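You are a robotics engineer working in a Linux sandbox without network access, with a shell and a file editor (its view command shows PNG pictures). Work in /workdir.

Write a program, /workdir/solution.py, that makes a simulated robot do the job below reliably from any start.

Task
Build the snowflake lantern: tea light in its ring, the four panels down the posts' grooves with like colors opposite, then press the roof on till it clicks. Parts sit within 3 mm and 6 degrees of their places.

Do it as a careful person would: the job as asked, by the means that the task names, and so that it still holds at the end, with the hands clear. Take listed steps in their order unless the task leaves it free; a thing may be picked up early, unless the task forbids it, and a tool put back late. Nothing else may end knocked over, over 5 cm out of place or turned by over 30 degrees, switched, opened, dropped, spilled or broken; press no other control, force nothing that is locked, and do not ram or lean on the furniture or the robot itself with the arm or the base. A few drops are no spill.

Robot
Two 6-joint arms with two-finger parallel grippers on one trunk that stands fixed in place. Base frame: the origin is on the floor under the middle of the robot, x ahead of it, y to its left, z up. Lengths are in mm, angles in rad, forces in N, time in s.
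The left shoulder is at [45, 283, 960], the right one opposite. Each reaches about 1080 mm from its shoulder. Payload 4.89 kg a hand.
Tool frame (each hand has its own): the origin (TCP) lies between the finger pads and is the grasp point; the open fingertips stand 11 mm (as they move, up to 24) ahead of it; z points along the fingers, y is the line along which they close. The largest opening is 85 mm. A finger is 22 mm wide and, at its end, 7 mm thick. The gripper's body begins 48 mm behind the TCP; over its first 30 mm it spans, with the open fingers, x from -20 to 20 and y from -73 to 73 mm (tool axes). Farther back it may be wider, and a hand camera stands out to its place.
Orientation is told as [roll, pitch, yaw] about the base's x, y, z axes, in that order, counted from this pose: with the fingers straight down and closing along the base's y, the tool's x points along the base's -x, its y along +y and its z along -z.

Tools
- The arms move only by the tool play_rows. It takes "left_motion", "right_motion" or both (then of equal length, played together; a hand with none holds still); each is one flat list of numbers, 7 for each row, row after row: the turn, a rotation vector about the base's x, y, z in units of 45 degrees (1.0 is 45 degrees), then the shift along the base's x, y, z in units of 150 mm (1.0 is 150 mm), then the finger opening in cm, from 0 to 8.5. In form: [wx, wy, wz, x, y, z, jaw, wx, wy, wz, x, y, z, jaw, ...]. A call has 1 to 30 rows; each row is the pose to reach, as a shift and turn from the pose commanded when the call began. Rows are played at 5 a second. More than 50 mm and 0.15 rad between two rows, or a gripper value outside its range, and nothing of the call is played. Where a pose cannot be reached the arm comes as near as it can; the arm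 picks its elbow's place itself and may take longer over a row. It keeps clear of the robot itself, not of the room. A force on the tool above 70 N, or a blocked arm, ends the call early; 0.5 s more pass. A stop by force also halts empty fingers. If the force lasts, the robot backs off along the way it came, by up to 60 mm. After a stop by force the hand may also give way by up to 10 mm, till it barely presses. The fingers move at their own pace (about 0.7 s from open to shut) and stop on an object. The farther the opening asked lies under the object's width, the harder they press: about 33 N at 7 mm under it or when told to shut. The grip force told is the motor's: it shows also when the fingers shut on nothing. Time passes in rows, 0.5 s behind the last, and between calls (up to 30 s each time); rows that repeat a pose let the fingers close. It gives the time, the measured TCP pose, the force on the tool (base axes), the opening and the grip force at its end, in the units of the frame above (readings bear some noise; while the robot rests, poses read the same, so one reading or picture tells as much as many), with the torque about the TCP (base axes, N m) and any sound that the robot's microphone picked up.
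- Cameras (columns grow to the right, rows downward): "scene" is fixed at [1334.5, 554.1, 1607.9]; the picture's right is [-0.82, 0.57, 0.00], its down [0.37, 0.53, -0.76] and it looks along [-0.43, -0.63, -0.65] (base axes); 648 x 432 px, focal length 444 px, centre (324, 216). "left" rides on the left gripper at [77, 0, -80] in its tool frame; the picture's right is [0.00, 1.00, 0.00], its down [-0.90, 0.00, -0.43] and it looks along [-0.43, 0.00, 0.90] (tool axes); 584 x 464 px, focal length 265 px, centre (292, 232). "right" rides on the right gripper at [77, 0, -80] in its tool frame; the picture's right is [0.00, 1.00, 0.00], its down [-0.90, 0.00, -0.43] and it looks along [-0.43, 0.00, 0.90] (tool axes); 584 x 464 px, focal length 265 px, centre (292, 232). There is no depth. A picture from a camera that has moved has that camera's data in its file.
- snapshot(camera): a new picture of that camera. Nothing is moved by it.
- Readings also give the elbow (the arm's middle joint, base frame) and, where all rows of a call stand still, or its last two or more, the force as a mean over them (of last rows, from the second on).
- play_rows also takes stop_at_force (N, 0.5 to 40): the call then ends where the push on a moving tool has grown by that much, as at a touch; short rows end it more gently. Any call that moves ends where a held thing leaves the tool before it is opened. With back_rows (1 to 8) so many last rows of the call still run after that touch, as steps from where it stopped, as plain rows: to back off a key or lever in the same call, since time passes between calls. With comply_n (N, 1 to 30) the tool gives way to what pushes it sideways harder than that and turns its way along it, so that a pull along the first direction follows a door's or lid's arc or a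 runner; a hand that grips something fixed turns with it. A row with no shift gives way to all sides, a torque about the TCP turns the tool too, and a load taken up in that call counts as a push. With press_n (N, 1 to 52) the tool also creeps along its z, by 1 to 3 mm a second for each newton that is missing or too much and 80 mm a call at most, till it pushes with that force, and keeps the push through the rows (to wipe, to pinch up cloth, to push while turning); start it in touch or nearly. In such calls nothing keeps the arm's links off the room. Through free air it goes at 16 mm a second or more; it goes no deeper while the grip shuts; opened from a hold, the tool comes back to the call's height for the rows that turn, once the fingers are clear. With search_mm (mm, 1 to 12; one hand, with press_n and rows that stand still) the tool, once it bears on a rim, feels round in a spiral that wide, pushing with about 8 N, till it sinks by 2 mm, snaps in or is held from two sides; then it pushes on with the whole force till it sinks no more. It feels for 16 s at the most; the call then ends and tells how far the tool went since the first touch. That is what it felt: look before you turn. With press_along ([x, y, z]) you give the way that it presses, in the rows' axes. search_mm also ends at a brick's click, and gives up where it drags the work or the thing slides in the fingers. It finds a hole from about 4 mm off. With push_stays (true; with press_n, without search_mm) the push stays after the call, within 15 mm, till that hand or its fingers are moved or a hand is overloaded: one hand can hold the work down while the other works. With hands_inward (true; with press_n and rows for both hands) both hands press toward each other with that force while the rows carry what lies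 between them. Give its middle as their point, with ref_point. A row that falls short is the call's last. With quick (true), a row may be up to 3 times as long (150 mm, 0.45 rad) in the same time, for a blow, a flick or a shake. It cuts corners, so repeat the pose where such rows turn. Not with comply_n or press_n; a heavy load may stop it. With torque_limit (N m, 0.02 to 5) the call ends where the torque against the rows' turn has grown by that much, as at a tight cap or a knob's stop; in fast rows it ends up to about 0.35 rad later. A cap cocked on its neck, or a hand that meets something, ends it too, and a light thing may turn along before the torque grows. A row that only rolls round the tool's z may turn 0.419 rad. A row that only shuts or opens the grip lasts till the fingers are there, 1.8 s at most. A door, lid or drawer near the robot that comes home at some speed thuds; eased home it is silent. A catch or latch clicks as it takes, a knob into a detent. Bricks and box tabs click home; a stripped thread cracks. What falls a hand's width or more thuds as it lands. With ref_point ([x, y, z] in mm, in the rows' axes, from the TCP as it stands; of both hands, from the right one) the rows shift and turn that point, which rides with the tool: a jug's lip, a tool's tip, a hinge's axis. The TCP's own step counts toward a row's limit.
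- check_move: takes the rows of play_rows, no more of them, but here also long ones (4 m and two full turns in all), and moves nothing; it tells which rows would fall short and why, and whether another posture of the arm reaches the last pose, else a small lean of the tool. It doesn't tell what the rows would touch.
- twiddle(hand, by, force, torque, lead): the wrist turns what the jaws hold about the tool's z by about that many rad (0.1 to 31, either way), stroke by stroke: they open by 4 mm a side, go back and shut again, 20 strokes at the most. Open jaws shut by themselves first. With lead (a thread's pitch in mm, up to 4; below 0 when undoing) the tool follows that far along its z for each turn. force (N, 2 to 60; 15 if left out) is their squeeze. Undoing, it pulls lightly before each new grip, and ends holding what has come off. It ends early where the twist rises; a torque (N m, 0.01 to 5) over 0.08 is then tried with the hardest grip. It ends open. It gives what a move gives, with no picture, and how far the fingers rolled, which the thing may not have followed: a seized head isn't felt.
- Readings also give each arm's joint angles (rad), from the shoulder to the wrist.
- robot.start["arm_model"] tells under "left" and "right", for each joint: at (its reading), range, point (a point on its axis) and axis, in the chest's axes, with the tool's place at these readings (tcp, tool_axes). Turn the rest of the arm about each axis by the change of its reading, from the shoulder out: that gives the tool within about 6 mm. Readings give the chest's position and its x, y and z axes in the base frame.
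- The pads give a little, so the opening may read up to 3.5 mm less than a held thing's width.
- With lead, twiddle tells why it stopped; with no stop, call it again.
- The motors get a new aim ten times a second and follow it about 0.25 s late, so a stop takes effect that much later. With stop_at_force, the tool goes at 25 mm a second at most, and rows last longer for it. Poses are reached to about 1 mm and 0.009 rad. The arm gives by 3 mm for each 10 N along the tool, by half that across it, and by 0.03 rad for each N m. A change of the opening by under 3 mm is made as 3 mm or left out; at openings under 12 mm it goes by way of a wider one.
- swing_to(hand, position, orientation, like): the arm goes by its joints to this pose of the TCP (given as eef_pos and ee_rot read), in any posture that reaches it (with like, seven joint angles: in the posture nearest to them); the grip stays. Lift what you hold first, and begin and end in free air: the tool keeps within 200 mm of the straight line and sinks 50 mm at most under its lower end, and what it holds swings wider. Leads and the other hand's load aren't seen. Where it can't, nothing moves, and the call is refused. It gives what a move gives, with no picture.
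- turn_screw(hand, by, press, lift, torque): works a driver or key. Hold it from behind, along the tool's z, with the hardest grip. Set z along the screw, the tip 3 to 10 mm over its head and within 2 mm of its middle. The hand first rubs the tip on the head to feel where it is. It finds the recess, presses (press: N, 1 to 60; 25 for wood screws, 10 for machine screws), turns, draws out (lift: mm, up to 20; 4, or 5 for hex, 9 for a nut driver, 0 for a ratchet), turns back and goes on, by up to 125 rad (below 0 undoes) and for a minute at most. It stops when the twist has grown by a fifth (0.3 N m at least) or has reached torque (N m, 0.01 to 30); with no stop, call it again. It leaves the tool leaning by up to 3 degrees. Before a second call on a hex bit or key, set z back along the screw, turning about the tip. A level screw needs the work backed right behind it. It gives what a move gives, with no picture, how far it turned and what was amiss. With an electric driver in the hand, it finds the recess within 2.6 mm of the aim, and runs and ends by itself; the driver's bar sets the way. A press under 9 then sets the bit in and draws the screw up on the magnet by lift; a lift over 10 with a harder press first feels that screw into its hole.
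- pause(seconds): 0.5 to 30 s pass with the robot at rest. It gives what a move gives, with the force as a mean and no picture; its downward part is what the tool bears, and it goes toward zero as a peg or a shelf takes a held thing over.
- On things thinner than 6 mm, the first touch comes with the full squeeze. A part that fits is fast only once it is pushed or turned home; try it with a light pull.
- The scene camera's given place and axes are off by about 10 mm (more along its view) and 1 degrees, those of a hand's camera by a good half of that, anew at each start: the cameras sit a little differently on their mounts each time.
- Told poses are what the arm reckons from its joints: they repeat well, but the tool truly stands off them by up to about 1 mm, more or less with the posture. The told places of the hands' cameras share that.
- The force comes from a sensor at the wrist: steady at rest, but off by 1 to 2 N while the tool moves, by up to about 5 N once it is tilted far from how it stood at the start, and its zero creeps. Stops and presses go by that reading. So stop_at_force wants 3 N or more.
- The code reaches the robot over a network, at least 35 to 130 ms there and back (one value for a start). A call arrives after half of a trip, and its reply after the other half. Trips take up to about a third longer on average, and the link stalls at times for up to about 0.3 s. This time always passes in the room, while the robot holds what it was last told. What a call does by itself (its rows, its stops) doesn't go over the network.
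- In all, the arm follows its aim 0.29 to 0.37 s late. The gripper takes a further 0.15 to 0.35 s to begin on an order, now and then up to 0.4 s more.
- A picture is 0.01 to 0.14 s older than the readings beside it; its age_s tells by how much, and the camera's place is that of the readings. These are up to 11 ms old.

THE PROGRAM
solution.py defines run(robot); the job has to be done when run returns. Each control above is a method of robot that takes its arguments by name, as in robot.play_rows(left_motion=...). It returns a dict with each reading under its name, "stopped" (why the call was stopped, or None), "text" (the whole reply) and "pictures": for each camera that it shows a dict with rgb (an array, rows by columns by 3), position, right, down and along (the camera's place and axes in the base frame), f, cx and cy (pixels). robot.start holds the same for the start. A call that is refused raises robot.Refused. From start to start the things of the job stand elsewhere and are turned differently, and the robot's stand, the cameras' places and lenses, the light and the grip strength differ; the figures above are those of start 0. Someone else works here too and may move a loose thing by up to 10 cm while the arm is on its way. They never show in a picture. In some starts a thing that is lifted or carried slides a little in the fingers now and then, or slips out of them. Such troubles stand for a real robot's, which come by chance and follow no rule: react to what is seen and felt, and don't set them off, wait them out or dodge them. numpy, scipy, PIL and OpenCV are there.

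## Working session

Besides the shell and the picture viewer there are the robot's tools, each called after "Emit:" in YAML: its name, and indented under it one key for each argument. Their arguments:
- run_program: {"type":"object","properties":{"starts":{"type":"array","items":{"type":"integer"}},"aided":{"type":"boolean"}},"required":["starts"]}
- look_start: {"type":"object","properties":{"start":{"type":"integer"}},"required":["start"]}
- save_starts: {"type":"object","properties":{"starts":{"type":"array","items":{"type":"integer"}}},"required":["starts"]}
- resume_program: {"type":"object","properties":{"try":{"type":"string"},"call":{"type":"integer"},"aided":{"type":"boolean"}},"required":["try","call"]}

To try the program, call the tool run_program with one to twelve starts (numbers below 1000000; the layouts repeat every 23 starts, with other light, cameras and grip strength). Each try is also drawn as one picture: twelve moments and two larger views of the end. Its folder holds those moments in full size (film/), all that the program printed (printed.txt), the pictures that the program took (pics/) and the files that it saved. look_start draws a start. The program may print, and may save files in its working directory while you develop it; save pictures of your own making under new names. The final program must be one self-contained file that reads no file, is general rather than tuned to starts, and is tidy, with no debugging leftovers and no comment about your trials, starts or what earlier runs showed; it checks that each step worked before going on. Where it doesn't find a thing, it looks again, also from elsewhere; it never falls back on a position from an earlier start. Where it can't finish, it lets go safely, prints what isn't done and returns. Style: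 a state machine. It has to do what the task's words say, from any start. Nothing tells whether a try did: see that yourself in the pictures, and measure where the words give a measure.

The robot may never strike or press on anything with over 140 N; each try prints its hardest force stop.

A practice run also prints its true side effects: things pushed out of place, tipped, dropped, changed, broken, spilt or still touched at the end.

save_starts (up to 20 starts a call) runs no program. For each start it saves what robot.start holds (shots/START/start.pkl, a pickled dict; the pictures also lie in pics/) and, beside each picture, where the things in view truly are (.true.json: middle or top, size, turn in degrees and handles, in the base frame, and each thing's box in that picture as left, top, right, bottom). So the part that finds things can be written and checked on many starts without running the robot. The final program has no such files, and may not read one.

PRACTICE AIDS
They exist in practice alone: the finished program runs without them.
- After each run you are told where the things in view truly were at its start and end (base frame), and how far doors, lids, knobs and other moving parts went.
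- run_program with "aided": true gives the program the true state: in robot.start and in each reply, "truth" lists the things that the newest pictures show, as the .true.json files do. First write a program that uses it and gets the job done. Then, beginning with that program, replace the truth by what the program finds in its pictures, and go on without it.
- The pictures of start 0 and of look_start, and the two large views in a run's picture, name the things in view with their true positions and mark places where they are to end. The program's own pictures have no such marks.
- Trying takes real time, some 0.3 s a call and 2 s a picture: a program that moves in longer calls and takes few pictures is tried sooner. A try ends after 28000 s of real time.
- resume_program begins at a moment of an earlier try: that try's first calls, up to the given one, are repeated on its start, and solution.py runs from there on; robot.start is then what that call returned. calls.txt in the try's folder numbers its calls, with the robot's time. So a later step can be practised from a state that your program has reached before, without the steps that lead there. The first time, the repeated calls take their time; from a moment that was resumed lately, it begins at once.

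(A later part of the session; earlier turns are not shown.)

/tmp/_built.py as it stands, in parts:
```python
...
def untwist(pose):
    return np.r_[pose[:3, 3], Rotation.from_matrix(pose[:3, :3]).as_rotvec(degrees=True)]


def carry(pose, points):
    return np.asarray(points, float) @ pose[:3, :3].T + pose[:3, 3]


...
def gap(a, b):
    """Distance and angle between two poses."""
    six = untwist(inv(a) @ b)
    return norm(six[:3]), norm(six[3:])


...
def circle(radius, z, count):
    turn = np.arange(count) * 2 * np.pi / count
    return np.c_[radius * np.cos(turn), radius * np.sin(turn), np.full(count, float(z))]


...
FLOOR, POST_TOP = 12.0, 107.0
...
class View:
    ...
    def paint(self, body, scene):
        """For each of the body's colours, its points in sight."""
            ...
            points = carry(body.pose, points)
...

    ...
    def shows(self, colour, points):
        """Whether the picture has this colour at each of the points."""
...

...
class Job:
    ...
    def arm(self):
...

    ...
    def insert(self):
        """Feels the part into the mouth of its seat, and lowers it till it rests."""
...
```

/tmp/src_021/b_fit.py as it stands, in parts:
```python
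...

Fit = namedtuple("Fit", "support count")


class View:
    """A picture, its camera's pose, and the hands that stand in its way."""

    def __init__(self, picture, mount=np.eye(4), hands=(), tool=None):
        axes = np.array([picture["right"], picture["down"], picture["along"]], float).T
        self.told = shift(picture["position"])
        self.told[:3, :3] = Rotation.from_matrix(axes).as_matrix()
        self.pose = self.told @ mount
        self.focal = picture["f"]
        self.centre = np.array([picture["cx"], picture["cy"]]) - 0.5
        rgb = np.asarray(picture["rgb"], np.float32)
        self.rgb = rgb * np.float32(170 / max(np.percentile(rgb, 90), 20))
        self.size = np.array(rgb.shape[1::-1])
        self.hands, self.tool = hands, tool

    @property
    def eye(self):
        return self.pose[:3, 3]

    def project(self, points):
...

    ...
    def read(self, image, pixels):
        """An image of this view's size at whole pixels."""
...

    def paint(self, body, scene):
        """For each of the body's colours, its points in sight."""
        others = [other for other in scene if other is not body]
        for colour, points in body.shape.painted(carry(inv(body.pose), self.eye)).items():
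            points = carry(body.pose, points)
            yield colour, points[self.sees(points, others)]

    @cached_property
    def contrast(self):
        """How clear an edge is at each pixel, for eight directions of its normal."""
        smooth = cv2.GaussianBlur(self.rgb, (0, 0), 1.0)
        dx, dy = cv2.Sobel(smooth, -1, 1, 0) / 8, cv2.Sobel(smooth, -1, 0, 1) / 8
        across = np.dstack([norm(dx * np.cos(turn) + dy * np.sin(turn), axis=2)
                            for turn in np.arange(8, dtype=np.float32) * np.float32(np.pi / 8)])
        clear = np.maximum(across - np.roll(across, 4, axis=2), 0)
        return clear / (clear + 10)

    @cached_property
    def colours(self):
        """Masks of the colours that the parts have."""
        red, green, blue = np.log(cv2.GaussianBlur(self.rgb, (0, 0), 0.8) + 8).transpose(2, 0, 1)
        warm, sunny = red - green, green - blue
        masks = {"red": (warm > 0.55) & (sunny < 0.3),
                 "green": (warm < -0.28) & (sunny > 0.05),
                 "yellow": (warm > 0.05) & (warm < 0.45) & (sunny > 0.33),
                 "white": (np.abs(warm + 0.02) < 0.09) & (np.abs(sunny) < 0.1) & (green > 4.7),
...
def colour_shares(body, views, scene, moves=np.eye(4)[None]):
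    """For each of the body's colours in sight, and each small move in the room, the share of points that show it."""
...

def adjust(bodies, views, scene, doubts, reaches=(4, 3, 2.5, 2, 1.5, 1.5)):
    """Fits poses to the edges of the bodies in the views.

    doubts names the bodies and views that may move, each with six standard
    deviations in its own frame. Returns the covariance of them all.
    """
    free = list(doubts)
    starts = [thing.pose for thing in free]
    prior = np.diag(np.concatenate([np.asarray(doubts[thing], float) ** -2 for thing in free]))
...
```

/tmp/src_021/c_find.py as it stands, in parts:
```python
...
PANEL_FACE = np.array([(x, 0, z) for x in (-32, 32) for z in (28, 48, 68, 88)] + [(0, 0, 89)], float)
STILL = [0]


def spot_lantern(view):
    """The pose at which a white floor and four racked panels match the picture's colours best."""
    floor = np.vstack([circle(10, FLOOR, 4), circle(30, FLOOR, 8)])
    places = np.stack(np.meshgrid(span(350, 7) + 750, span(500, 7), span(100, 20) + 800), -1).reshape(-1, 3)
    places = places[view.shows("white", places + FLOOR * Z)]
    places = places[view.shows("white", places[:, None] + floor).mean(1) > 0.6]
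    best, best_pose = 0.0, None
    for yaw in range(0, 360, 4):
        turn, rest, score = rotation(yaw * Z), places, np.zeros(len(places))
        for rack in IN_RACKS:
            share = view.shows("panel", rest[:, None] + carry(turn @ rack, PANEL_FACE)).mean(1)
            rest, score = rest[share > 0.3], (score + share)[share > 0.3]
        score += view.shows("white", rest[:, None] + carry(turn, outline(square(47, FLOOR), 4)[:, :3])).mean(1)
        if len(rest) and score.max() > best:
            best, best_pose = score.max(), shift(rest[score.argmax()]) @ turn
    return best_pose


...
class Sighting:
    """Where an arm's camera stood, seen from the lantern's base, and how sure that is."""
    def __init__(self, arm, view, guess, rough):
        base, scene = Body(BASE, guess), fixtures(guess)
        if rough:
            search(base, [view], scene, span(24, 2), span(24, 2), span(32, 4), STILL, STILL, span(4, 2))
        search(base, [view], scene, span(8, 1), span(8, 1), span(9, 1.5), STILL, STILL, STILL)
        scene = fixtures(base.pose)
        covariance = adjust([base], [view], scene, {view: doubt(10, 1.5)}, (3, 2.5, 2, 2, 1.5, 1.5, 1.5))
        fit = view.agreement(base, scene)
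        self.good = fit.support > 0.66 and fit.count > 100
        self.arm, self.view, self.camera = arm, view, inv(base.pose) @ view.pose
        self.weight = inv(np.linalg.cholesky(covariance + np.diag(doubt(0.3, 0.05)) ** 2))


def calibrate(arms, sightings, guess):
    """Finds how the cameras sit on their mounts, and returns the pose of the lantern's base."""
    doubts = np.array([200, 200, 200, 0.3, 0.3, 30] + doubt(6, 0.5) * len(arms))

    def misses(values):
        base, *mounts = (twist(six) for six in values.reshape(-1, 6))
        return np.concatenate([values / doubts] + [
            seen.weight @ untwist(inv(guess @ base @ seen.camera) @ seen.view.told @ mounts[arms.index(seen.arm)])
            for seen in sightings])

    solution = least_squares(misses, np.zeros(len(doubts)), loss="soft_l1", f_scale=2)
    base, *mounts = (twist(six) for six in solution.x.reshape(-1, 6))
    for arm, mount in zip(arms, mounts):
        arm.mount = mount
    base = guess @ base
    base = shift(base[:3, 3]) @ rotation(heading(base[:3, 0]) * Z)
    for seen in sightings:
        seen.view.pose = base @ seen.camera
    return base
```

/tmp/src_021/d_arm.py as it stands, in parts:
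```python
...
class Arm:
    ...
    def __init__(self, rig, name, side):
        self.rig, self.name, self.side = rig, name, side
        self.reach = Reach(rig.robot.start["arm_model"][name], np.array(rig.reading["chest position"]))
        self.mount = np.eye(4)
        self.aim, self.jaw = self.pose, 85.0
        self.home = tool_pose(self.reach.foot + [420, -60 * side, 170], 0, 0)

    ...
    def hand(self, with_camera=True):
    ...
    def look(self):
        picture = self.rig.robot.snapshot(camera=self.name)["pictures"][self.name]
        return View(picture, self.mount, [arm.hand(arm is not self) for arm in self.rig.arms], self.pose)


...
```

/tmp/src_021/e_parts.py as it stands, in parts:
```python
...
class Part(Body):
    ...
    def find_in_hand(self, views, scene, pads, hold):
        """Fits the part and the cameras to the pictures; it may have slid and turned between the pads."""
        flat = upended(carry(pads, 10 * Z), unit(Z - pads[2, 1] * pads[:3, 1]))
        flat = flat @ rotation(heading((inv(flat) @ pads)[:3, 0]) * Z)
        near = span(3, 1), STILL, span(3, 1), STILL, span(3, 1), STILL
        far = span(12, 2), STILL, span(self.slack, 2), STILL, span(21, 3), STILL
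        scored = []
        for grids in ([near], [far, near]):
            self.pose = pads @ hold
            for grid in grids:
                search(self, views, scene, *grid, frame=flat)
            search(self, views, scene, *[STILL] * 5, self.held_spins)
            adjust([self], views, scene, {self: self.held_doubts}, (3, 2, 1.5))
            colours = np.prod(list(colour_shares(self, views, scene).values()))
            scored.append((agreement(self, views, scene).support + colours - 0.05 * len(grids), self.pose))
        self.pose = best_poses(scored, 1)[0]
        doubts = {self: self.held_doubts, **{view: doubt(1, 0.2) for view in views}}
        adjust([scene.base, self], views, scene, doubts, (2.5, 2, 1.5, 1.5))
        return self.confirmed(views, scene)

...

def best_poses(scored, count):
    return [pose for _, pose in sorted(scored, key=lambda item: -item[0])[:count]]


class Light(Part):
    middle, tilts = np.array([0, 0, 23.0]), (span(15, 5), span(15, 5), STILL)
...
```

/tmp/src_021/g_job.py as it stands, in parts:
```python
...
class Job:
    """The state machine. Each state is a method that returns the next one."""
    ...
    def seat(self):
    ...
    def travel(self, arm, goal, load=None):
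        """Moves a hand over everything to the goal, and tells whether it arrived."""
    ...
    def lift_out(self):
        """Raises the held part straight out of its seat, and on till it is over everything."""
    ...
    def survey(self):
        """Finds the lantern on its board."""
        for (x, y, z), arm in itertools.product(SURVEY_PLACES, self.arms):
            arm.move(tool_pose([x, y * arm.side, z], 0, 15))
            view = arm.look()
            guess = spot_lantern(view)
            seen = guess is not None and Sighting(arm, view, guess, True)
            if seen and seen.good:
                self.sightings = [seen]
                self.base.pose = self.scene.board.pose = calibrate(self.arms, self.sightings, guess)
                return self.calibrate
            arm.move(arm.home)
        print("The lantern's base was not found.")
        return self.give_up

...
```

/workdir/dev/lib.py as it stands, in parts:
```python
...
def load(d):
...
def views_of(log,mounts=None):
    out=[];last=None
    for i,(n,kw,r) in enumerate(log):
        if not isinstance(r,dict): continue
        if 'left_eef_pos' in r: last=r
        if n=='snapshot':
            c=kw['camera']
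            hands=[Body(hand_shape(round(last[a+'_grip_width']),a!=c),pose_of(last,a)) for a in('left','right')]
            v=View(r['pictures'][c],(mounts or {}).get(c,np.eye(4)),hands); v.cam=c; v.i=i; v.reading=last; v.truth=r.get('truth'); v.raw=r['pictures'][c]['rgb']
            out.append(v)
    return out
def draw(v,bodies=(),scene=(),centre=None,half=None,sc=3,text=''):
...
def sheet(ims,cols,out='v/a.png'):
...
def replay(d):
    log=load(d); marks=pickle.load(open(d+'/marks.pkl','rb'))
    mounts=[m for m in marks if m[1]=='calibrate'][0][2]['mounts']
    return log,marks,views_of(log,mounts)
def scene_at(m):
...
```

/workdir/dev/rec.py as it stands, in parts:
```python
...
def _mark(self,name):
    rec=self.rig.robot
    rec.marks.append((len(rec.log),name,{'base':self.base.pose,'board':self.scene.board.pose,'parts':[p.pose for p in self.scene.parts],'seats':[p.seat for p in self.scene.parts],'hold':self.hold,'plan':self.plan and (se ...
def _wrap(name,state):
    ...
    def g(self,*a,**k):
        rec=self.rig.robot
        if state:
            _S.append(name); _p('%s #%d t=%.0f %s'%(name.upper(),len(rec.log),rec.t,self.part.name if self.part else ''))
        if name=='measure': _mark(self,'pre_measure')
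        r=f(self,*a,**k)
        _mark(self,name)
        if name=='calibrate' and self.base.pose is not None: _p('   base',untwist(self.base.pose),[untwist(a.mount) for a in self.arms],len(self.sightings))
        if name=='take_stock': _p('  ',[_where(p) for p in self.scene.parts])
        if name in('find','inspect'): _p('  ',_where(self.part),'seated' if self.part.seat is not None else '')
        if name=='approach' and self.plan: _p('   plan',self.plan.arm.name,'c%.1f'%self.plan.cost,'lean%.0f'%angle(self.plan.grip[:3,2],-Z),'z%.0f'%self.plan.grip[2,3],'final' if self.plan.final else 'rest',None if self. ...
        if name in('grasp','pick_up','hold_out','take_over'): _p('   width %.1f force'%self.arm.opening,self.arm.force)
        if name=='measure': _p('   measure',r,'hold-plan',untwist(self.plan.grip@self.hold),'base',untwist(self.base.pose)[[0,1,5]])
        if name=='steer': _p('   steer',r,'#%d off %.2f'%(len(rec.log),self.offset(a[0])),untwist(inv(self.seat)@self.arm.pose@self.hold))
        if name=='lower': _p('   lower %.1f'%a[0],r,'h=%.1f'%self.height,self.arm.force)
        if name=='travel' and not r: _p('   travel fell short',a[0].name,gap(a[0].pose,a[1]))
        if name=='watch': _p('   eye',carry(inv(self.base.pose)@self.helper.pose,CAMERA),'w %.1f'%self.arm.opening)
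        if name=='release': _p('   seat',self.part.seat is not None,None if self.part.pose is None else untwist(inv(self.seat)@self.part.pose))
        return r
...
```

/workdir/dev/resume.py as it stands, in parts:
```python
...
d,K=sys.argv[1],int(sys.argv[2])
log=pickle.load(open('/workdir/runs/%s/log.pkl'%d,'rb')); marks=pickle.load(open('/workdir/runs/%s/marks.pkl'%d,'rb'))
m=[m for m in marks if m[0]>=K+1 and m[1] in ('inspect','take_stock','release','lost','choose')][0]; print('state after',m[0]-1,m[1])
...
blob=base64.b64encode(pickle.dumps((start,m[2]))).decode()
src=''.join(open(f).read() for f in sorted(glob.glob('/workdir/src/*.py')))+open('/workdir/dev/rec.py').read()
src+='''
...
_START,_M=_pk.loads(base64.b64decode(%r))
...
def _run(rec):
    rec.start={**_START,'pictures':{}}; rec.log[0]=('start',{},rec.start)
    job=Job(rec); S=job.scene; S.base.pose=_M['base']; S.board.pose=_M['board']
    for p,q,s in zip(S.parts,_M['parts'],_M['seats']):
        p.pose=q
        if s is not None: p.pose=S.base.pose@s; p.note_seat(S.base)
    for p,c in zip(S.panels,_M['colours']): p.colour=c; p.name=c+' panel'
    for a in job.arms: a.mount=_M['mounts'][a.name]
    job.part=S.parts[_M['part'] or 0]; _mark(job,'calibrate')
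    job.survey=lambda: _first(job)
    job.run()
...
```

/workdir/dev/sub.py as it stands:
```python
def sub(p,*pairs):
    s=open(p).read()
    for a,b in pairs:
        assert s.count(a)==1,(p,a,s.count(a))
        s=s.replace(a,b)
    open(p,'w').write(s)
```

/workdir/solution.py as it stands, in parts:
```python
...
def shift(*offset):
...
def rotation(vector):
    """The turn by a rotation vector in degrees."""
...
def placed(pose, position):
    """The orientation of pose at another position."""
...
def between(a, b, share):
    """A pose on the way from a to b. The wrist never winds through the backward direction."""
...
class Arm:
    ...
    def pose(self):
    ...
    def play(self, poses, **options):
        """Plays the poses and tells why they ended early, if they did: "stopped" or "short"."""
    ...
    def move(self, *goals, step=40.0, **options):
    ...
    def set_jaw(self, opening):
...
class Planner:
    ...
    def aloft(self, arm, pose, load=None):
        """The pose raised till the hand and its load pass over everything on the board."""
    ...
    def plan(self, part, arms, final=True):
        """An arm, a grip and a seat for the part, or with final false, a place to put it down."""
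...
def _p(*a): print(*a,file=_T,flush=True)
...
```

```bash
cd /workdir; cat > /tmp/e.py <<'E'
import sys; sys.path.insert(0,'dev')
from sub import sub
sub('src/b_fit.py',
("""Fit = namedtuple("Fit", "support count")
""","""Fit = namedtuple("Fit", "support count")
DAYLIGHT = np.array([-0.05, -0.02])  # the hue of white, till the camera's own is known
"""),
("""    def __init__(self, picture, mount=np.eye(4), hands=(), tool=None):""","""    def __init__(self, picture, mount, white, hands, tool):"""),
("""        self.hands, self.tool = hands, tool
""","""        self.hands, self.tool = hands, tool
        levels = np.log(cv2.GaussianBlur(self.rgb, (0, 0), 0.8) + 8)
        self.hue, self.brightness = levels[..., :2] - levels[..., 1:], levels[..., 1]
        self.colours = self.masks(white)
"""),
("""    @cached_property
    def colours(self):
        \"\"\"Masks of the colours that the parts have.\"\"\"
        red, green, blue = np.log(cv2.GaussianBlur(self.rgb, (0, 0), 0.8) + 8).transpose(2, 0, 1)
        warm, sunny = red - green, green - blue
        masks = {"red": (warm > 0.55) & (sunny < 0.3),
                 "green": (warm < -0.28) & (sunny > 0.05),
                 "yellow": (warm > 0.05) & (warm < 0.45) & (sunny > 0.33),
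                 "white": (np.abs(warm + 0.02) < 0.09) & (np.abs(sunny) < 0.1) & (green > 4.7),
                 "cream": (np.abs(warm - 0.02) < 0.1) & (np.abs(sunny - 0.11) < 0.13) & (green > 4.2)}
""","""    def masks(self, white):
        \"\"\"Where the colours of the parts show, given the hue of white.\"\"\"
        warm, sunny = (self.hue - np.float32(white)).transpose(2, 0, 1)
        masks = {"red": (warm > 0.6) & (sunny < 0.31),
                 "green": (warm < -0.24) & (sunny > 0.06),
                 "yellow": (warm > 0.09) & (warm < 0.49) & (sunny > 0.34),
                 "white": (np.abs(warm) < 0.14) & (np.abs(sunny) < 0.13) & (self.brightness > 4.7),
                 "cream": (np.abs(warm - 0.06) < 0.1) & (np.abs(sunny - 0.12) < 0.13) & (self.brightness > 4.2)}
"""))
sub('src/c_find.py',
("""STILL = [0]
""","""WHITE_FLOOR = np.vstack([circle(10, FLOOR, 4), circle(30, FLOOR, 8)])
STILL = [0]
"""),
("""    floor = np.vstack([circle(10, FLOOR, 4), circle(30, FLOOR, 8)])
""",""),
("places[:, None] + floor)","places[:, None] + WHITE_FLOOR)"),
("""    \"\"\"Where an arm's camera stood, seen from the lantern's base, and how sure that is.\"\"\"""","""    \"\"\"Where an arm's camera stood, seen from the lantern's base, how sure that is, and the hues of the floor.\"\"\""""),
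("""        self.weight = inv(""","""        self.hues = view.read(view.hue, view.project(carry(base.pose, WHITE_FLOOR)))
        self.weight = inv("""),
("""    \"\"\"Finds how the cameras sit on their mounts, and returns the pose of the lantern's base.\"\"\"""","""    \"\"\"Finds how the cameras sit on their mounts and how they show white; returns the pose of the base.\"\"\""""),
("""        arm.mount = mount
""","""        hues = [hue for seen in sightings if seen.arm is arm for hue in seen.hues]
        arm.mount, arm.white = mount, np.median(hues or [DAYLIGHT], axis=0)
"""),
("""        seen.view.pose = base @ seen.camera
""","""        seen.view.pose, seen.view.colours = base @ seen.camera, seen.view.masks(seen.arm.white)
"""))
sub('src/d_arm.py',
("        self.mount = np.eye(4)\n","        self.mount, self.white = np.eye(4), DAYLIGHT\n"),
("""        return View(picture, self.mount, [arm.hand(arm is not self) for arm in self.rig.arms], self.pose)""",
"""        return View(picture, self.mount, self.white, [arm.hand(arm is not self) for arm in self.rig.arms], self.pose)"""))
sub('dev/lib.py',
("get(c,np.eye(4)),hands); v.cam","get(c,np.eye(4)),DAYLIGHT,hands,None); v.cam"),
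("""    return log,marks,views_of(log,mounts)""","""    views=views_of(log,mounts); k,_,m=[m for m in marks if m[1]=='calibrate'][0]
    for c in mounts:
        hs=[v.read(v.hue,v.project(carry(m['base'],WHITE_FLOOR))) for v in views if v.i<k and v.cam==c]
        for v in views:
            if v.cam==c and hs: v.colours=v.masks(np.median(np.vstack(hs),0))
    return log,marks,views"""))
sub('dev/rec.py',("[untwist(a.mount) for a in self.arms],","[(untwist(a.mount),(a.white*100).round()) for a in self.arms],"),
("'colours':[p.colour","'whites':{a.name:a.white for a in self.arms},'colours':[p.colour"))
sub('dev/resume.py',("a.mount=_M['mounts'][a.name]","a.mount=_M['mounts'][a.name]; a.white=_M.get('whites',{}).get(a.name,DAYLIGHT)"))
E
python3 /tmp/e.py; python3 dev/t_cream.py | head -0; cat > dev/t_survey.py <<'E'
import sys; sys.path.insert(0,'dev')
from lib import *
res=[]
for d in sorted(sum([glob.glob('runs/'+p) for p in sys.argv[1:]],[])):
    log=load(d); marks=pickle.load(open(d+'/marks.pkl','rb')); k,_,m=[m for m in marks if m[1]=='take_stock'][0]
    vs=[v for v in views_of(log[:k])]; out=d[5:]
    for cam in('left','right'):
        v=[v for v in vs if v.cam==cam][0]; t=time.time(); g=spot_lantern(v)
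        s=g is not None and Sighting(None,v,g,True)
        out+=' | %s %s %s %.1fs'%(cam,g is not None and np.round(gap(g,m['base'])),s and s.good,time.time()-t)
    log,marks,views=replay(d); S=scene_at(m); vs=[v for v in views if v.i<k]
    out+=' '+' '.join('/'.join('%.2f'%s[0] for s in colour_shares(p,vs,S).values()) for p in S.parts if p.pose is not None)
    print(out)
E
python3 dev/t_survey.py '021_*' '020_*' '019_*' '014_*'
```

```text
014_start101 | left [16.  0.] True 2.3s | right [10.  0.] True 2.7s 1.00/0.93 1.00/0.94 1.00/0.96 1.00/0.95 1.00/0.89 1.00
014_start110 | left [12.  0.] True 2.4s | right [14.  0.] True 2.6s 0.94/0.98 1.00/0.87 1.00/0.89 0.98/0.81 1.00/0.74 0.99
014_start112 | left [13.  0.] True 2.5s | right [18.  0.] True 2.6s 1.00/0.89 1.00/0.95 1.00/0.98 1.00/0.93 1.00/0.94 0.98
014_start114 | left [16.  0.] True 2.4s | right [11.  0.] True 2.2s 1.00/0.92 1.00/0.94 1.00/1.00 1.00/0.96 1.00/0.86 0.97
014_start125 | left [11.  0.] True 3.6s | right [10.  0.] True 3.1s 1.00/0.94 1.00/0.96 1.00/1.00 1.00/0.98 1.00/0.93 0.97
014_start126 | left [10.  0.] True 2.3s | right [14.  0.] True 2.5s 1.00/0.94 1.00/0.97 1.00/0.99 0.98/0.91 1.00/0.86 0.95
019_start127 | left [15.  0.] True 2.6s | right [12.  0.] True 2.9s 1.00/0.93 1.00/0.94 1.00/0.99 1.00/0.91 1.00/0.93 0.99
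019_start128 | left [11.  0.] True 2.0s | right [10.  0.] True 2.6s 1.00/0.87 1.00/0.94 1.00/0.98 1.00/0.95 1.00/0.93 0.99
019_start129 | left [16.  0.] True 2.4s | right [14.  0.] True 2.5s 1.00/0.94 1.00/0.92 1.00/0.95 1.00/0.94 1.00/0.89 0.99
019_start130 | left [11.  0.] True 2.7s | right [10.  0.] True 2.9s 1.00/0.95 1.00/0.84 1.00/0.93 1.00/0.79 1.00/0.73 0.97
019_start131 | left [12.  0.] True 3.0s | right [13.  0.] True 3.0s 0.83/0.97 1.00/0.96 1.00/0.91 0.83/0.96 1.00/0.86 0.97
019_start132 | left [11.  0.] True 2.7s | right [11.  0.] True 3.2s 1.00/0.93 1.00/0.98 1.00/0.97 1.00/0.89 1.00/0.92 0.97
019_start133 | left [10.  0.] True 2.3s | right [14.  0.] True 2.6s 1.00/0.91 1.00/0.95 1.00/0.96 1.00/0.92 1.00/0.88 0.98
019_start134 | left [17.  0.] True 2.4s | right [15.  0.] True 2.7s 1.00/0.97 0.99/0.94 1.00/0.96 1.00/0.92 1.00/0.88 0.98
020_start135 | left [20.  0.] True 2.3s | right [11.  0.] True 2.9s 1.00/0.90 0.99/0.95 0.94/1.00 0.98/0.99 1.00/0.95 0.97
020_start136 | left [10.  0.] True 3.2s | right [16.  0.] True 2.9s 1.00/0.94 0.95/0.94 1.00/0.97 1.00/0.95 1.00/0.87 1.00
020_start137 | left [9. 0.] True 2.3s | right [16.  0.] True 2.3s 1.00/0.97 1.00/0.97 1.00/0.99 0.97/0.88 1.00/0.90 0.96
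020_start138 | left [10.  0.] True 2.8s | right [16.  0.] True 2.6s 1.00/0.94 1.00/0.89 1.00/0.96 0.98/0.82 1.00/0.75 0.97
020_start139 | left [31.  0.] True 2.2s | right [16.  0.] True 2.3s 1.00/0.93 1.00/0.98 1.00/0.98 0.98/0.95 1.00/0.96 0.99
020_start140 | left [9. 0.] True 2.4s | right [9. 0.] True 2.8s 1.00/0.95 1.00/0.99 1.00/1.00 0.98/0.99 1.00/0.98 1.00
020_start141 | left [11.  0.] True 2.4s | right [10.  0.] True 2.8s 0.86/0.91 1.00/0.78 1.00/0.87 1.00/0.73 1.00/0.73 0.97
020_start142 | left [15.  0.] True 2.4s | right [10.  0.] True 2.6s 0.92/0.95 1.00/0.92 1.00/0.95 1.00/0.93 1.00/0.87 1.00
021_start143 | left [13.  0.] True 2.2s | right [10.  0.] True 3.1s 0.96/0.95 1.00/0.91 1.00/0.96 1.00/0.89 1.00/0.89 0.99
021_start144 | left [10.  0.] True 2.8s | right [12.  0.] True 3.0s 1.00/0.96 1.00/0.87 1.00/0.98 1.00/0.95 1.00/0.91 0.99
021_start145 | left [9. 0.] True 2.6s | right [12.  0.] True 2.8s 1.00/0.94 1.00/0.90 1.00/0.99 1.00/0.89 1.00/0.79 1.00
021_start146 | left [9. 0.] True 2.3s | right [11.  0.] True 2.8s 1.00/0.92 1.00/0.85 1.00/0.93 1.00/0.89 1.00/0.87 0.99
021_start147 | left [333. 180.] False 3.7s | right [11.  0.] True 2.7s 1.00/0.96 1.00/0.94 1.00/0.94 1.00/0.88 1.00/0.93 1.00
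021_start148 | left [14.  0.] True 2.5s | right [13.  0.] True 2.8s 1.00/0.93 1.00/0.84 1.00/0.98 0.98/0.98 1.00/0.88 0.97
021_start149 | left [10.  0.] True 2.4s | right [19.  0.] True 2.3s 0.83/0.95 1.00/0.91 1.00/0.96 0.98/0.88 1.00/0.79 0.97
021_start150 | left [11.  0.] True 2.5s | right [20.  0.] True 3.1s 1.00/0.91 1.00/0.89 1.00/0.95 1.00/0.80 1.00/0.80 0.98
021_start151 | left [15.  0.] True 2.3s | right [11.  0.] True 2.7s 1.00/0.88 1.00/0.94 1.00/0.99 0.98/0.92 1.00/0.90 0.98
021_start152 | left [13.  0.] True 2.6s | right [10.  0.] True 2.9s 1.00/0.94 1.00/0.98 1.00/0.98 0.99/0.99 1.00/1.00 1.00
021_start153 | left [12.  0.] True 2.3s | right [15.  0.] True 2.7s 1.00/0.94 1.00/0.99 1.00/0.98 0.98/0.98 1.00/0.90 0.98
021_start154 | left [10.  0.] True 3.5s | right [10.  0.] True 3.0s 0.96/1.00 1.00/0.84 1.00/0.80 1.00/0.86 1.00/0.71 0.97Exception ignored on flushing sys.stdout:
BrokenPipeError: [Errno 32] Broken pipe
```

```bash
cd /workdir; cat > dev/t_green.py <<'E'
import sys; sys.path.insert(0,'dev')
from lib import *
ims=[]
for d in ('021_start154','020_start141','019_start130'):
    log,marks,views=replay('runs/'+d); k,_,m=[m for m in marks if m[1]=='take_stock'][0]; S=scene_at(m); p=S.panels[3]
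    for v in views:
        if v.i>=k: continue
        pts=dict(v.paint(p,S)).get('panel',[])
        if len(pts)<3: continue
        a=draw(v,[],S,p.centre,50,3,'%s %d'%(d[-3:],v.i)); px=v.project(pts); c=v.project(p.centre); x0,y0=int(c[0]-50),int(c[1]-50)
        for q,ok in zip(px,v.shows('panel',pts)): cv2.circle(a,tuple(((q-[x0,y0]+.5)*3).astype(int)),2,(0,255,0) if ok else (255,0,255),-1)
        h=v.read(v.hue,px); print(d,v.i,np.percentile(h,[10,50,90],axis=0).T.ravel(),np.median(v.read(v.brightness,px)).round(1),v.shows('panel',pts).mean().round(2))
        ims.append(a)
sheet(ims[:12],4)
E
python3 dev/t_green.py
```

```text
021_start154 2 [-0.66 -0.55 -0.12  0.17  0.26  0.27] 4.3 0.71
021_start154 12 [-0.63 -0.55 -0.11  0.22  0.3   0.32] 4.2 0.71
020_start141 2 [-0.69 -0.61 -0.18  0.29  0.34  0.35] 4.2 0.75
020_start141 12 [-0.64 -0.48 -0.08  0.23  0.31  0.33] 4.2 0.71
019_start130 2 [-0.71 -0.64 -0.22  0.19  0.26  0.27] 4.3 0.79
019_start130 9 [-0.66 -0.46 -0.17  0.16  0.24  0.26] 4.3 0.68
019_start130 12 [-0.66 -0.59 -0.15  0.14  0.23  0.25] 4.2 0.71
```

View /workdir/v/a.png

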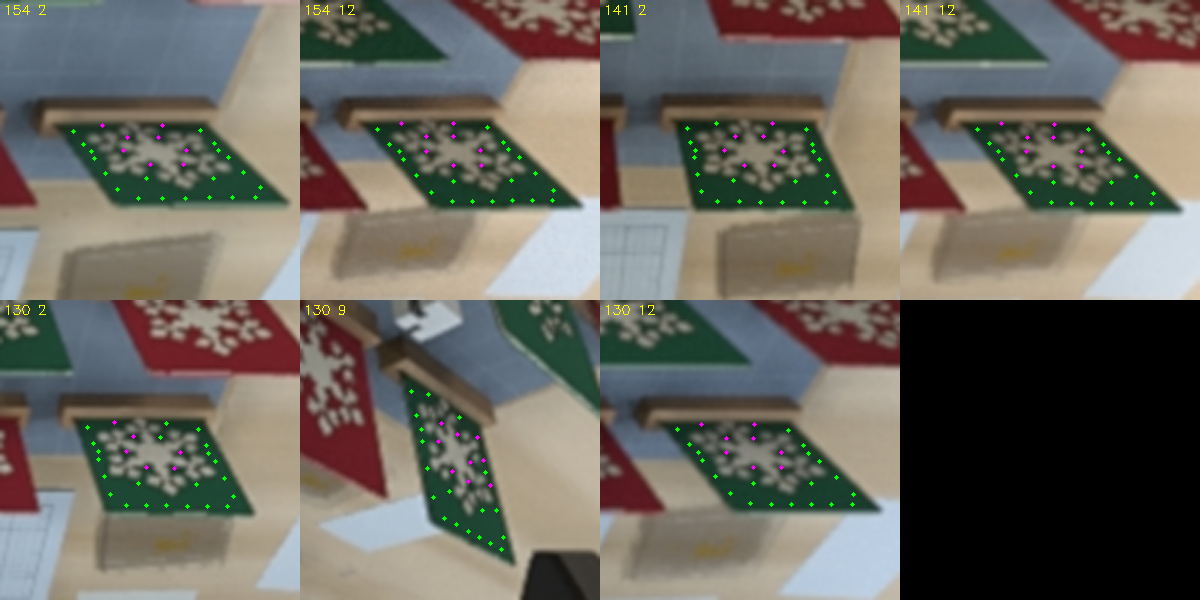

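```bash
cd /workdir; cat > /tmp/e.py <<'E'
import sys; sys.path.insert(0,'dev')
from sub import sub
sub('src/c_find.py',
('''    """The pose at which a white floor and four racked panels match the picture's colours best."""''',
'''    """The best two unlike poses at which a white floor and four racked panels match the picture's colours."""'''),
("    best, best_pose = 0.0, None\n","    scored = []\n"),
("""        if len(rest) and score.max() > best:
            best, best_pose = score.max(), shift(rest[score.argmax()]) @ turn
    return best_pose
""","""        if len(rest):
            scored.append((score.max(), shift(rest[score.argmax()]) @ turn))
    poses = best_poses(scored, len(scored))
    return poses[:1] + [pose for pose in poses if gap(pose, poses[0])[1] > 45][:1]
"""))
sub('src/e_parts.py',("""def best_poses(scored, count):
    return [pose for _, pose in sorted(scored, key=lambda item: -item[0])[:count]]


""",""))
sub('src/b_fit.py',("""def adjust(bodies""","""def best_poses(scored, count):
    return [pose for _, pose in sorted(scored, key=lambda item: -item[0])[:count]]


def adjust(bodies"""))
sub('src/g_job.py',("""            guess = spot_lantern(view)
            seen = guess is not None and Sighting(arm, view, guess, True)
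            if seen and seen.good:
                self.sightings = [seen]
                self.base.pose = self.scene.board.pose = calibrate(self.arms, self.sightings, guess)
                return self.calibrate
""","""            for guess in spot_lantern(view):
                self.sightings = [Sighting(arm, view, guess, True)]
                if self.sightings[0].good:
                    self.base.pose = self.scene.board.pose = calibrate(self.arms, self.sightings, guess)
                    return self.calibrate
"""))
sub('dev/t_survey.py',("""g=spot_lantern(v)
        s=g is not None and Sighting(None,v,g,True)
        out+=' | %s %s %s %.1fs'%(cam,g is not None and np.round(gap(g,m['base'])),s and s.good,time.time()-t)""",
"""out+=' | '+cam
        for g in spot_lantern(v): out+=' %s %s'%(np.round(gap(g,m['base'])),Sighting(None,v,g,True).good)"""))
E
python3 /tmp/e.py; python3 dev/t_survey.py '021_*14[3-9]' '020_*142'
cat > dev/drop2.py <<'E'

# ---- development: drops parts on purpose at any place of their way, to exercise the recovery
_RNG=None; _DROPPED=[]
_tr=Job.transport
def _drop(self):
    global _RNG
    if _RNG is None: _RNG=np.random.default_rng(int(abs(self.base.pose[:2,3].sum()*1000)))
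    p=self.part; chance=_CHANCE[type(p).__name__]
    if self.plan.final and p not in _DROPPED and len(_DROPPED)<_MOST and _RNG.random()<chance:
        _DROPPED.append(p); self.lift_out()
        if _MODE=='flat':
            at=carry(self.scene.board.pose,[_RNG.uniform(-40,40),_RNG.uniform(-150,-110),0]) if _RNG.random()<0.5 else carry(self.scene.board.pose,[_RNG.uniform(150,170),_RNG.uniform(-50,200),-9])
            goal=shift(at+3*Z)@rotation(_RNG.uniform(-40,40)*Z)@placed(self.arm.pose@self.hold,0)@rotation(8*X)@inv(self.hold)
            self.travel(self.arm,goal,self.load); self.arm.set_jaw(85.); d=at
        else:
            goal=self.planner.aloft(self.arm,self.seat@self.plan.grip,self.load); d=np.array(_RNG.uniform(*_SHARE))
            self.arm.move(between(self.arm.aim,goal,d)); self.arm.set_jaw(self.plan.jaws.width+6); d=d*100
        self.arm.play([self.arm.aim]*5)
        _p('DROP #%d t=0 %s'%(len(self.rig.robot.log),p.name),d); print('drop',p.name,d.round())
        return self.lost
    return _tr(self)
Job.transport=_drop
E
dev/build.sh; echo "_CHANCE=dict(Light=0,Panel=0.5,Roof=0); _MOST=2; _MODE='flat'" >> solution.py; cat dev/drop2.py >> solution.py
```

```text
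020_start142 | left [15.  0.] True [283.  96.] False | right [10.  0.] True [268.  76.] False 0.92/0.95 1.00/0.92 1.00/0.95 1.00/0.93 1.00/0.87 1.00
021_start143 | left [13.  0.] True [284.  92.] False | right [10.  0.] True [261.  72.] False 0.96/0.95 1.00/0.91 1.00/0.96 1.00/0.89 1.00/0.89 0.99
021_start144 | left [10.  0.] True [240.  80.] False | right [12.  0.] True [272.  80.] False 1.00/0.96 1.00/0.87 1.00/0.98 1.00/0.95 1.00/0.91 0.99
021_start145 | left [9. 0.] True [278.  84.] False | right [12.  0.] True [254.  76.] False 1.00/0.94 1.00/0.90 1.00/0.99 1.00/0.89 1.00/0.79 1.00
021_start146 | left [9. 0.] True [246.  88.] False | right [11.  0.] True [267.  80.] False 1.00/0.92 1.00/0.85 1.00/0.93 1.00/0.89 1.00/0.87 0.99
021_start147 | left [333. 180.] False [11.  0.] True | right [11.  0.] True [247.  92.] False 1.00/0.96 1.00/0.94 1.00/0.94 1.00/0.88 1.00/0.93 1.00
021_start148 | left [14.  0.] True [327.  92.] False | right [13.  0.] True [262.  76.] False 1.00/0.93 1.00/0.84 1.00/0.98 0.98/0.98 1.00/0.88 0.97
021_start149 | left [10.  0.] True [247.  88.] False | right [19.  0.] True [245.  76.] False 0.83/0.95 1.00/0.91 1.00/0.96 0.98/0.88 1.00/0.79 0.97
 1710 total
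```

Emit:
run_program:
  starts: [155,156,157,158]

```text
start 155: the program ran to its end; ended at 345 s after 151 calls; force stops 0; side effects: none; picture: runs/022_start155/film.png
truly, at the start (base frame, mm): battery tea light middle [800.0, -253.0, 826.0], turned 81.0 degrees; red lantern panel middle [694.0, 72.0, 856.0], turned -90.0 degrees; green lantern panel middle [782.0, 72.0, 856.0], turned -90.0 degrees; red lantern panel middle [782.0, -36.0, 856.0], turned -90.0 degrees; green lantern panel middle [694.0, -36.0, 856.0], turned -90.0 degrees; lantern roof middle [679.0, -328.0, 837.0], turned 37.0 degrees; lantern base middle [738.0, -150.0, 862.0], turned -90.0 degrees
truly, at the end (base frame, mm): battery tea light middle [739.0, -150.0, 838.0], turned 95.0 degrees; red lantern panel middle [777.0, -263.0, 810.0], turned -64.0 degrees; green lantern panel middle [784.0, 72.0, 856.0], turned -90.0 degrees; red lantern panel middle [784.0, -36.0, 856.0], turned -90.0 degrees; green lantern panel middle [696.0, -36.0, 856.0], turned -90.0 degrees; lantern roof middle [679.0, -328.0, 837.0], turned 37.0 degrees; lantern base middle [738.0, -150.0, 862.0], turned -90.0 degrees
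drop red panel [ 724. -285.  809.]
No hand can take the red panel where it seems to lie.
Not built in: green panel, red panel, red panel, green panel, roof
t=345 calls=152 {'find': 7, 'approach': 8, 'lost': 6, 'pick_up': 5}

start 156: the program ran to its end; ended at 431 s after 221 calls; force stops 0; side effects: none; picture: runs/022_start156/film.png
truly, at the start (base frame, mm): battery tea light middle [837.0, 30.0, 826.0], turned 116.0 degrees; red lantern panel middle [794.0, 122.0, 856.0], turned -90.0 degrees; green lantern panel middle [882.0, 122.0, 856.0], turned -90.0 degrees; red lantern panel middle [882.0, 14.0, 856.0], turned -90.0 degrees; green lantern panel middle [794.0, 14.0, 856.0], turned -90.0 degrees; lantern roof middle [893.0, -329.0, 837.0], turned 148.0 degrees; lantern base middle [838.0, -100.0, 862.0], turned -90.0 degrees; lantern project board middle [838.0, -100.0, 812.0], turned -90.0 degrees; teal sparkle pen middle [977.0, -465.0, 806.0], turned 92.0 degrees
truly, at the end (base frame, mm): red lantern panel middle [797.0, -100.0, 868.0], turned -90.0 degrees; green lantern panel middle [839.0, -59.0, 868.0], turned 0.0 degrees; green lantern panel middle [838.0, -141.0, 868.0], turned 0.0 degrees; lantern roof middle [838.0, -100.0, 938.0], turned 179.0 degrees
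drop green panel [1007. -111.  800.]
The lantern is built.
t=431 calls=222 {'find': 1, 'approach': 7, 'lost': 1, 'pick_up': 1}

start 157: the program ran to its end; ended at 251 s after 132 calls; force stops 0; side effects: none; picture: runs/022_start157/film.png
truly, at the start (base frame, mm): battery tea light middle [724.0, -108.0, 822.0], turned -48.0 degrees; red lantern panel middle [794.0, 172.0, 856.0], turned -90.0 degrees; green lantern panel middle [882.0, 172.0, 856.0], turned -90.0 degrees; red lantern panel middle [882.0, 64.0, 856.0], turned -90.0 degrees; green lantern panel middle [794.0, 64.0, 856.0], turned -90.0 degrees; lantern roof middle [830.0, -313.0, 837.0], turned 132.0 degrees; lantern base middle [838.0, -50.0, 862.0], turned -90.0 degrees
truly, at the end (base frame, mm): battery tea light middle [838.0, -50.0, 838.0], turned -67.0 degrees; red lantern panel middle [879.0, -50.0, 868.0], turned -90.0 degrees; green lantern panel middle [882.0, 172.0, 856.0], turned -90.0 degrees; red lantern panel middle [882.0, 64.0, 856.0], turned -90.0 degrees; green lantern panel middle [1060.0, -32.0, 816.0], turned -58.0 degrees; lantern roof middle [830.0, -313.0, 837.0], turned 132.0 degrees
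drop green panel [998. -83. 800.]
No hand can take the green panel where it seems to lie.
No hand can take the green panel where it seems to lie.
No hand can take the green panel where it seems to lie.
No hand can take the green panel where it seems to lie.
No hand can take the green panel where it seems to lie.
No hand can take the green panel where it seems to lie.
Not built in: green panel, red panel, green panel, roof
t=251 calls=133 {'find': 7, 'approach': 9, 'lost': 1}

start 158: the program ran to its end; ended at 438 s after 207 calls; force stops 0; side effects: none; picture: runs/022_start158/film.png
truly, at the start (base frame, mm): battery tea light middle [770.0, -158.0, 826.0], turned 104.0 degrees; red lantern panel middle [794.0, 172.0, 856.0], turned -90.0 degrees; green lantern panel middle [882.0, 172.0, 856.0], turned -90.0 degrees; red lantern panel middle [882.0, 64.0, 856.0], turned -90.0 degrees; green lantern panel middle [794.0, 64.0, 856.0], turned -90.0 degrees; lantern roof middle [823.0, -316.0, 837.0], turned -147.0 degrees
truly, at the end (base frame, mm): battery tea light middle [839.0, -51.0, 838.0], turned 178.0 degrees; red lantern panel middle [879.0, -50.0, 868.0], turned -90.0 degrees; green lantern panel middle [812.0, -177.0, 810.0], turned -99.0 degrees; red lantern panel middle [884.0, 64.0, 856.0], turned -90.0 degrees; green lantern panel middle [796.0, 64.0, 856.0], turned -90.0 degrees; lantern roof middle [823.0, -316.0, 837.0], turned -147.0 degrees
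drop green panel [ 844. -175.  809.]
Not built in: green panel, red panel, green panel, roof
t=438 calls=208 {'find': 9, 'approach': 11, 'lost': 8, 'pick_up': 6}
```

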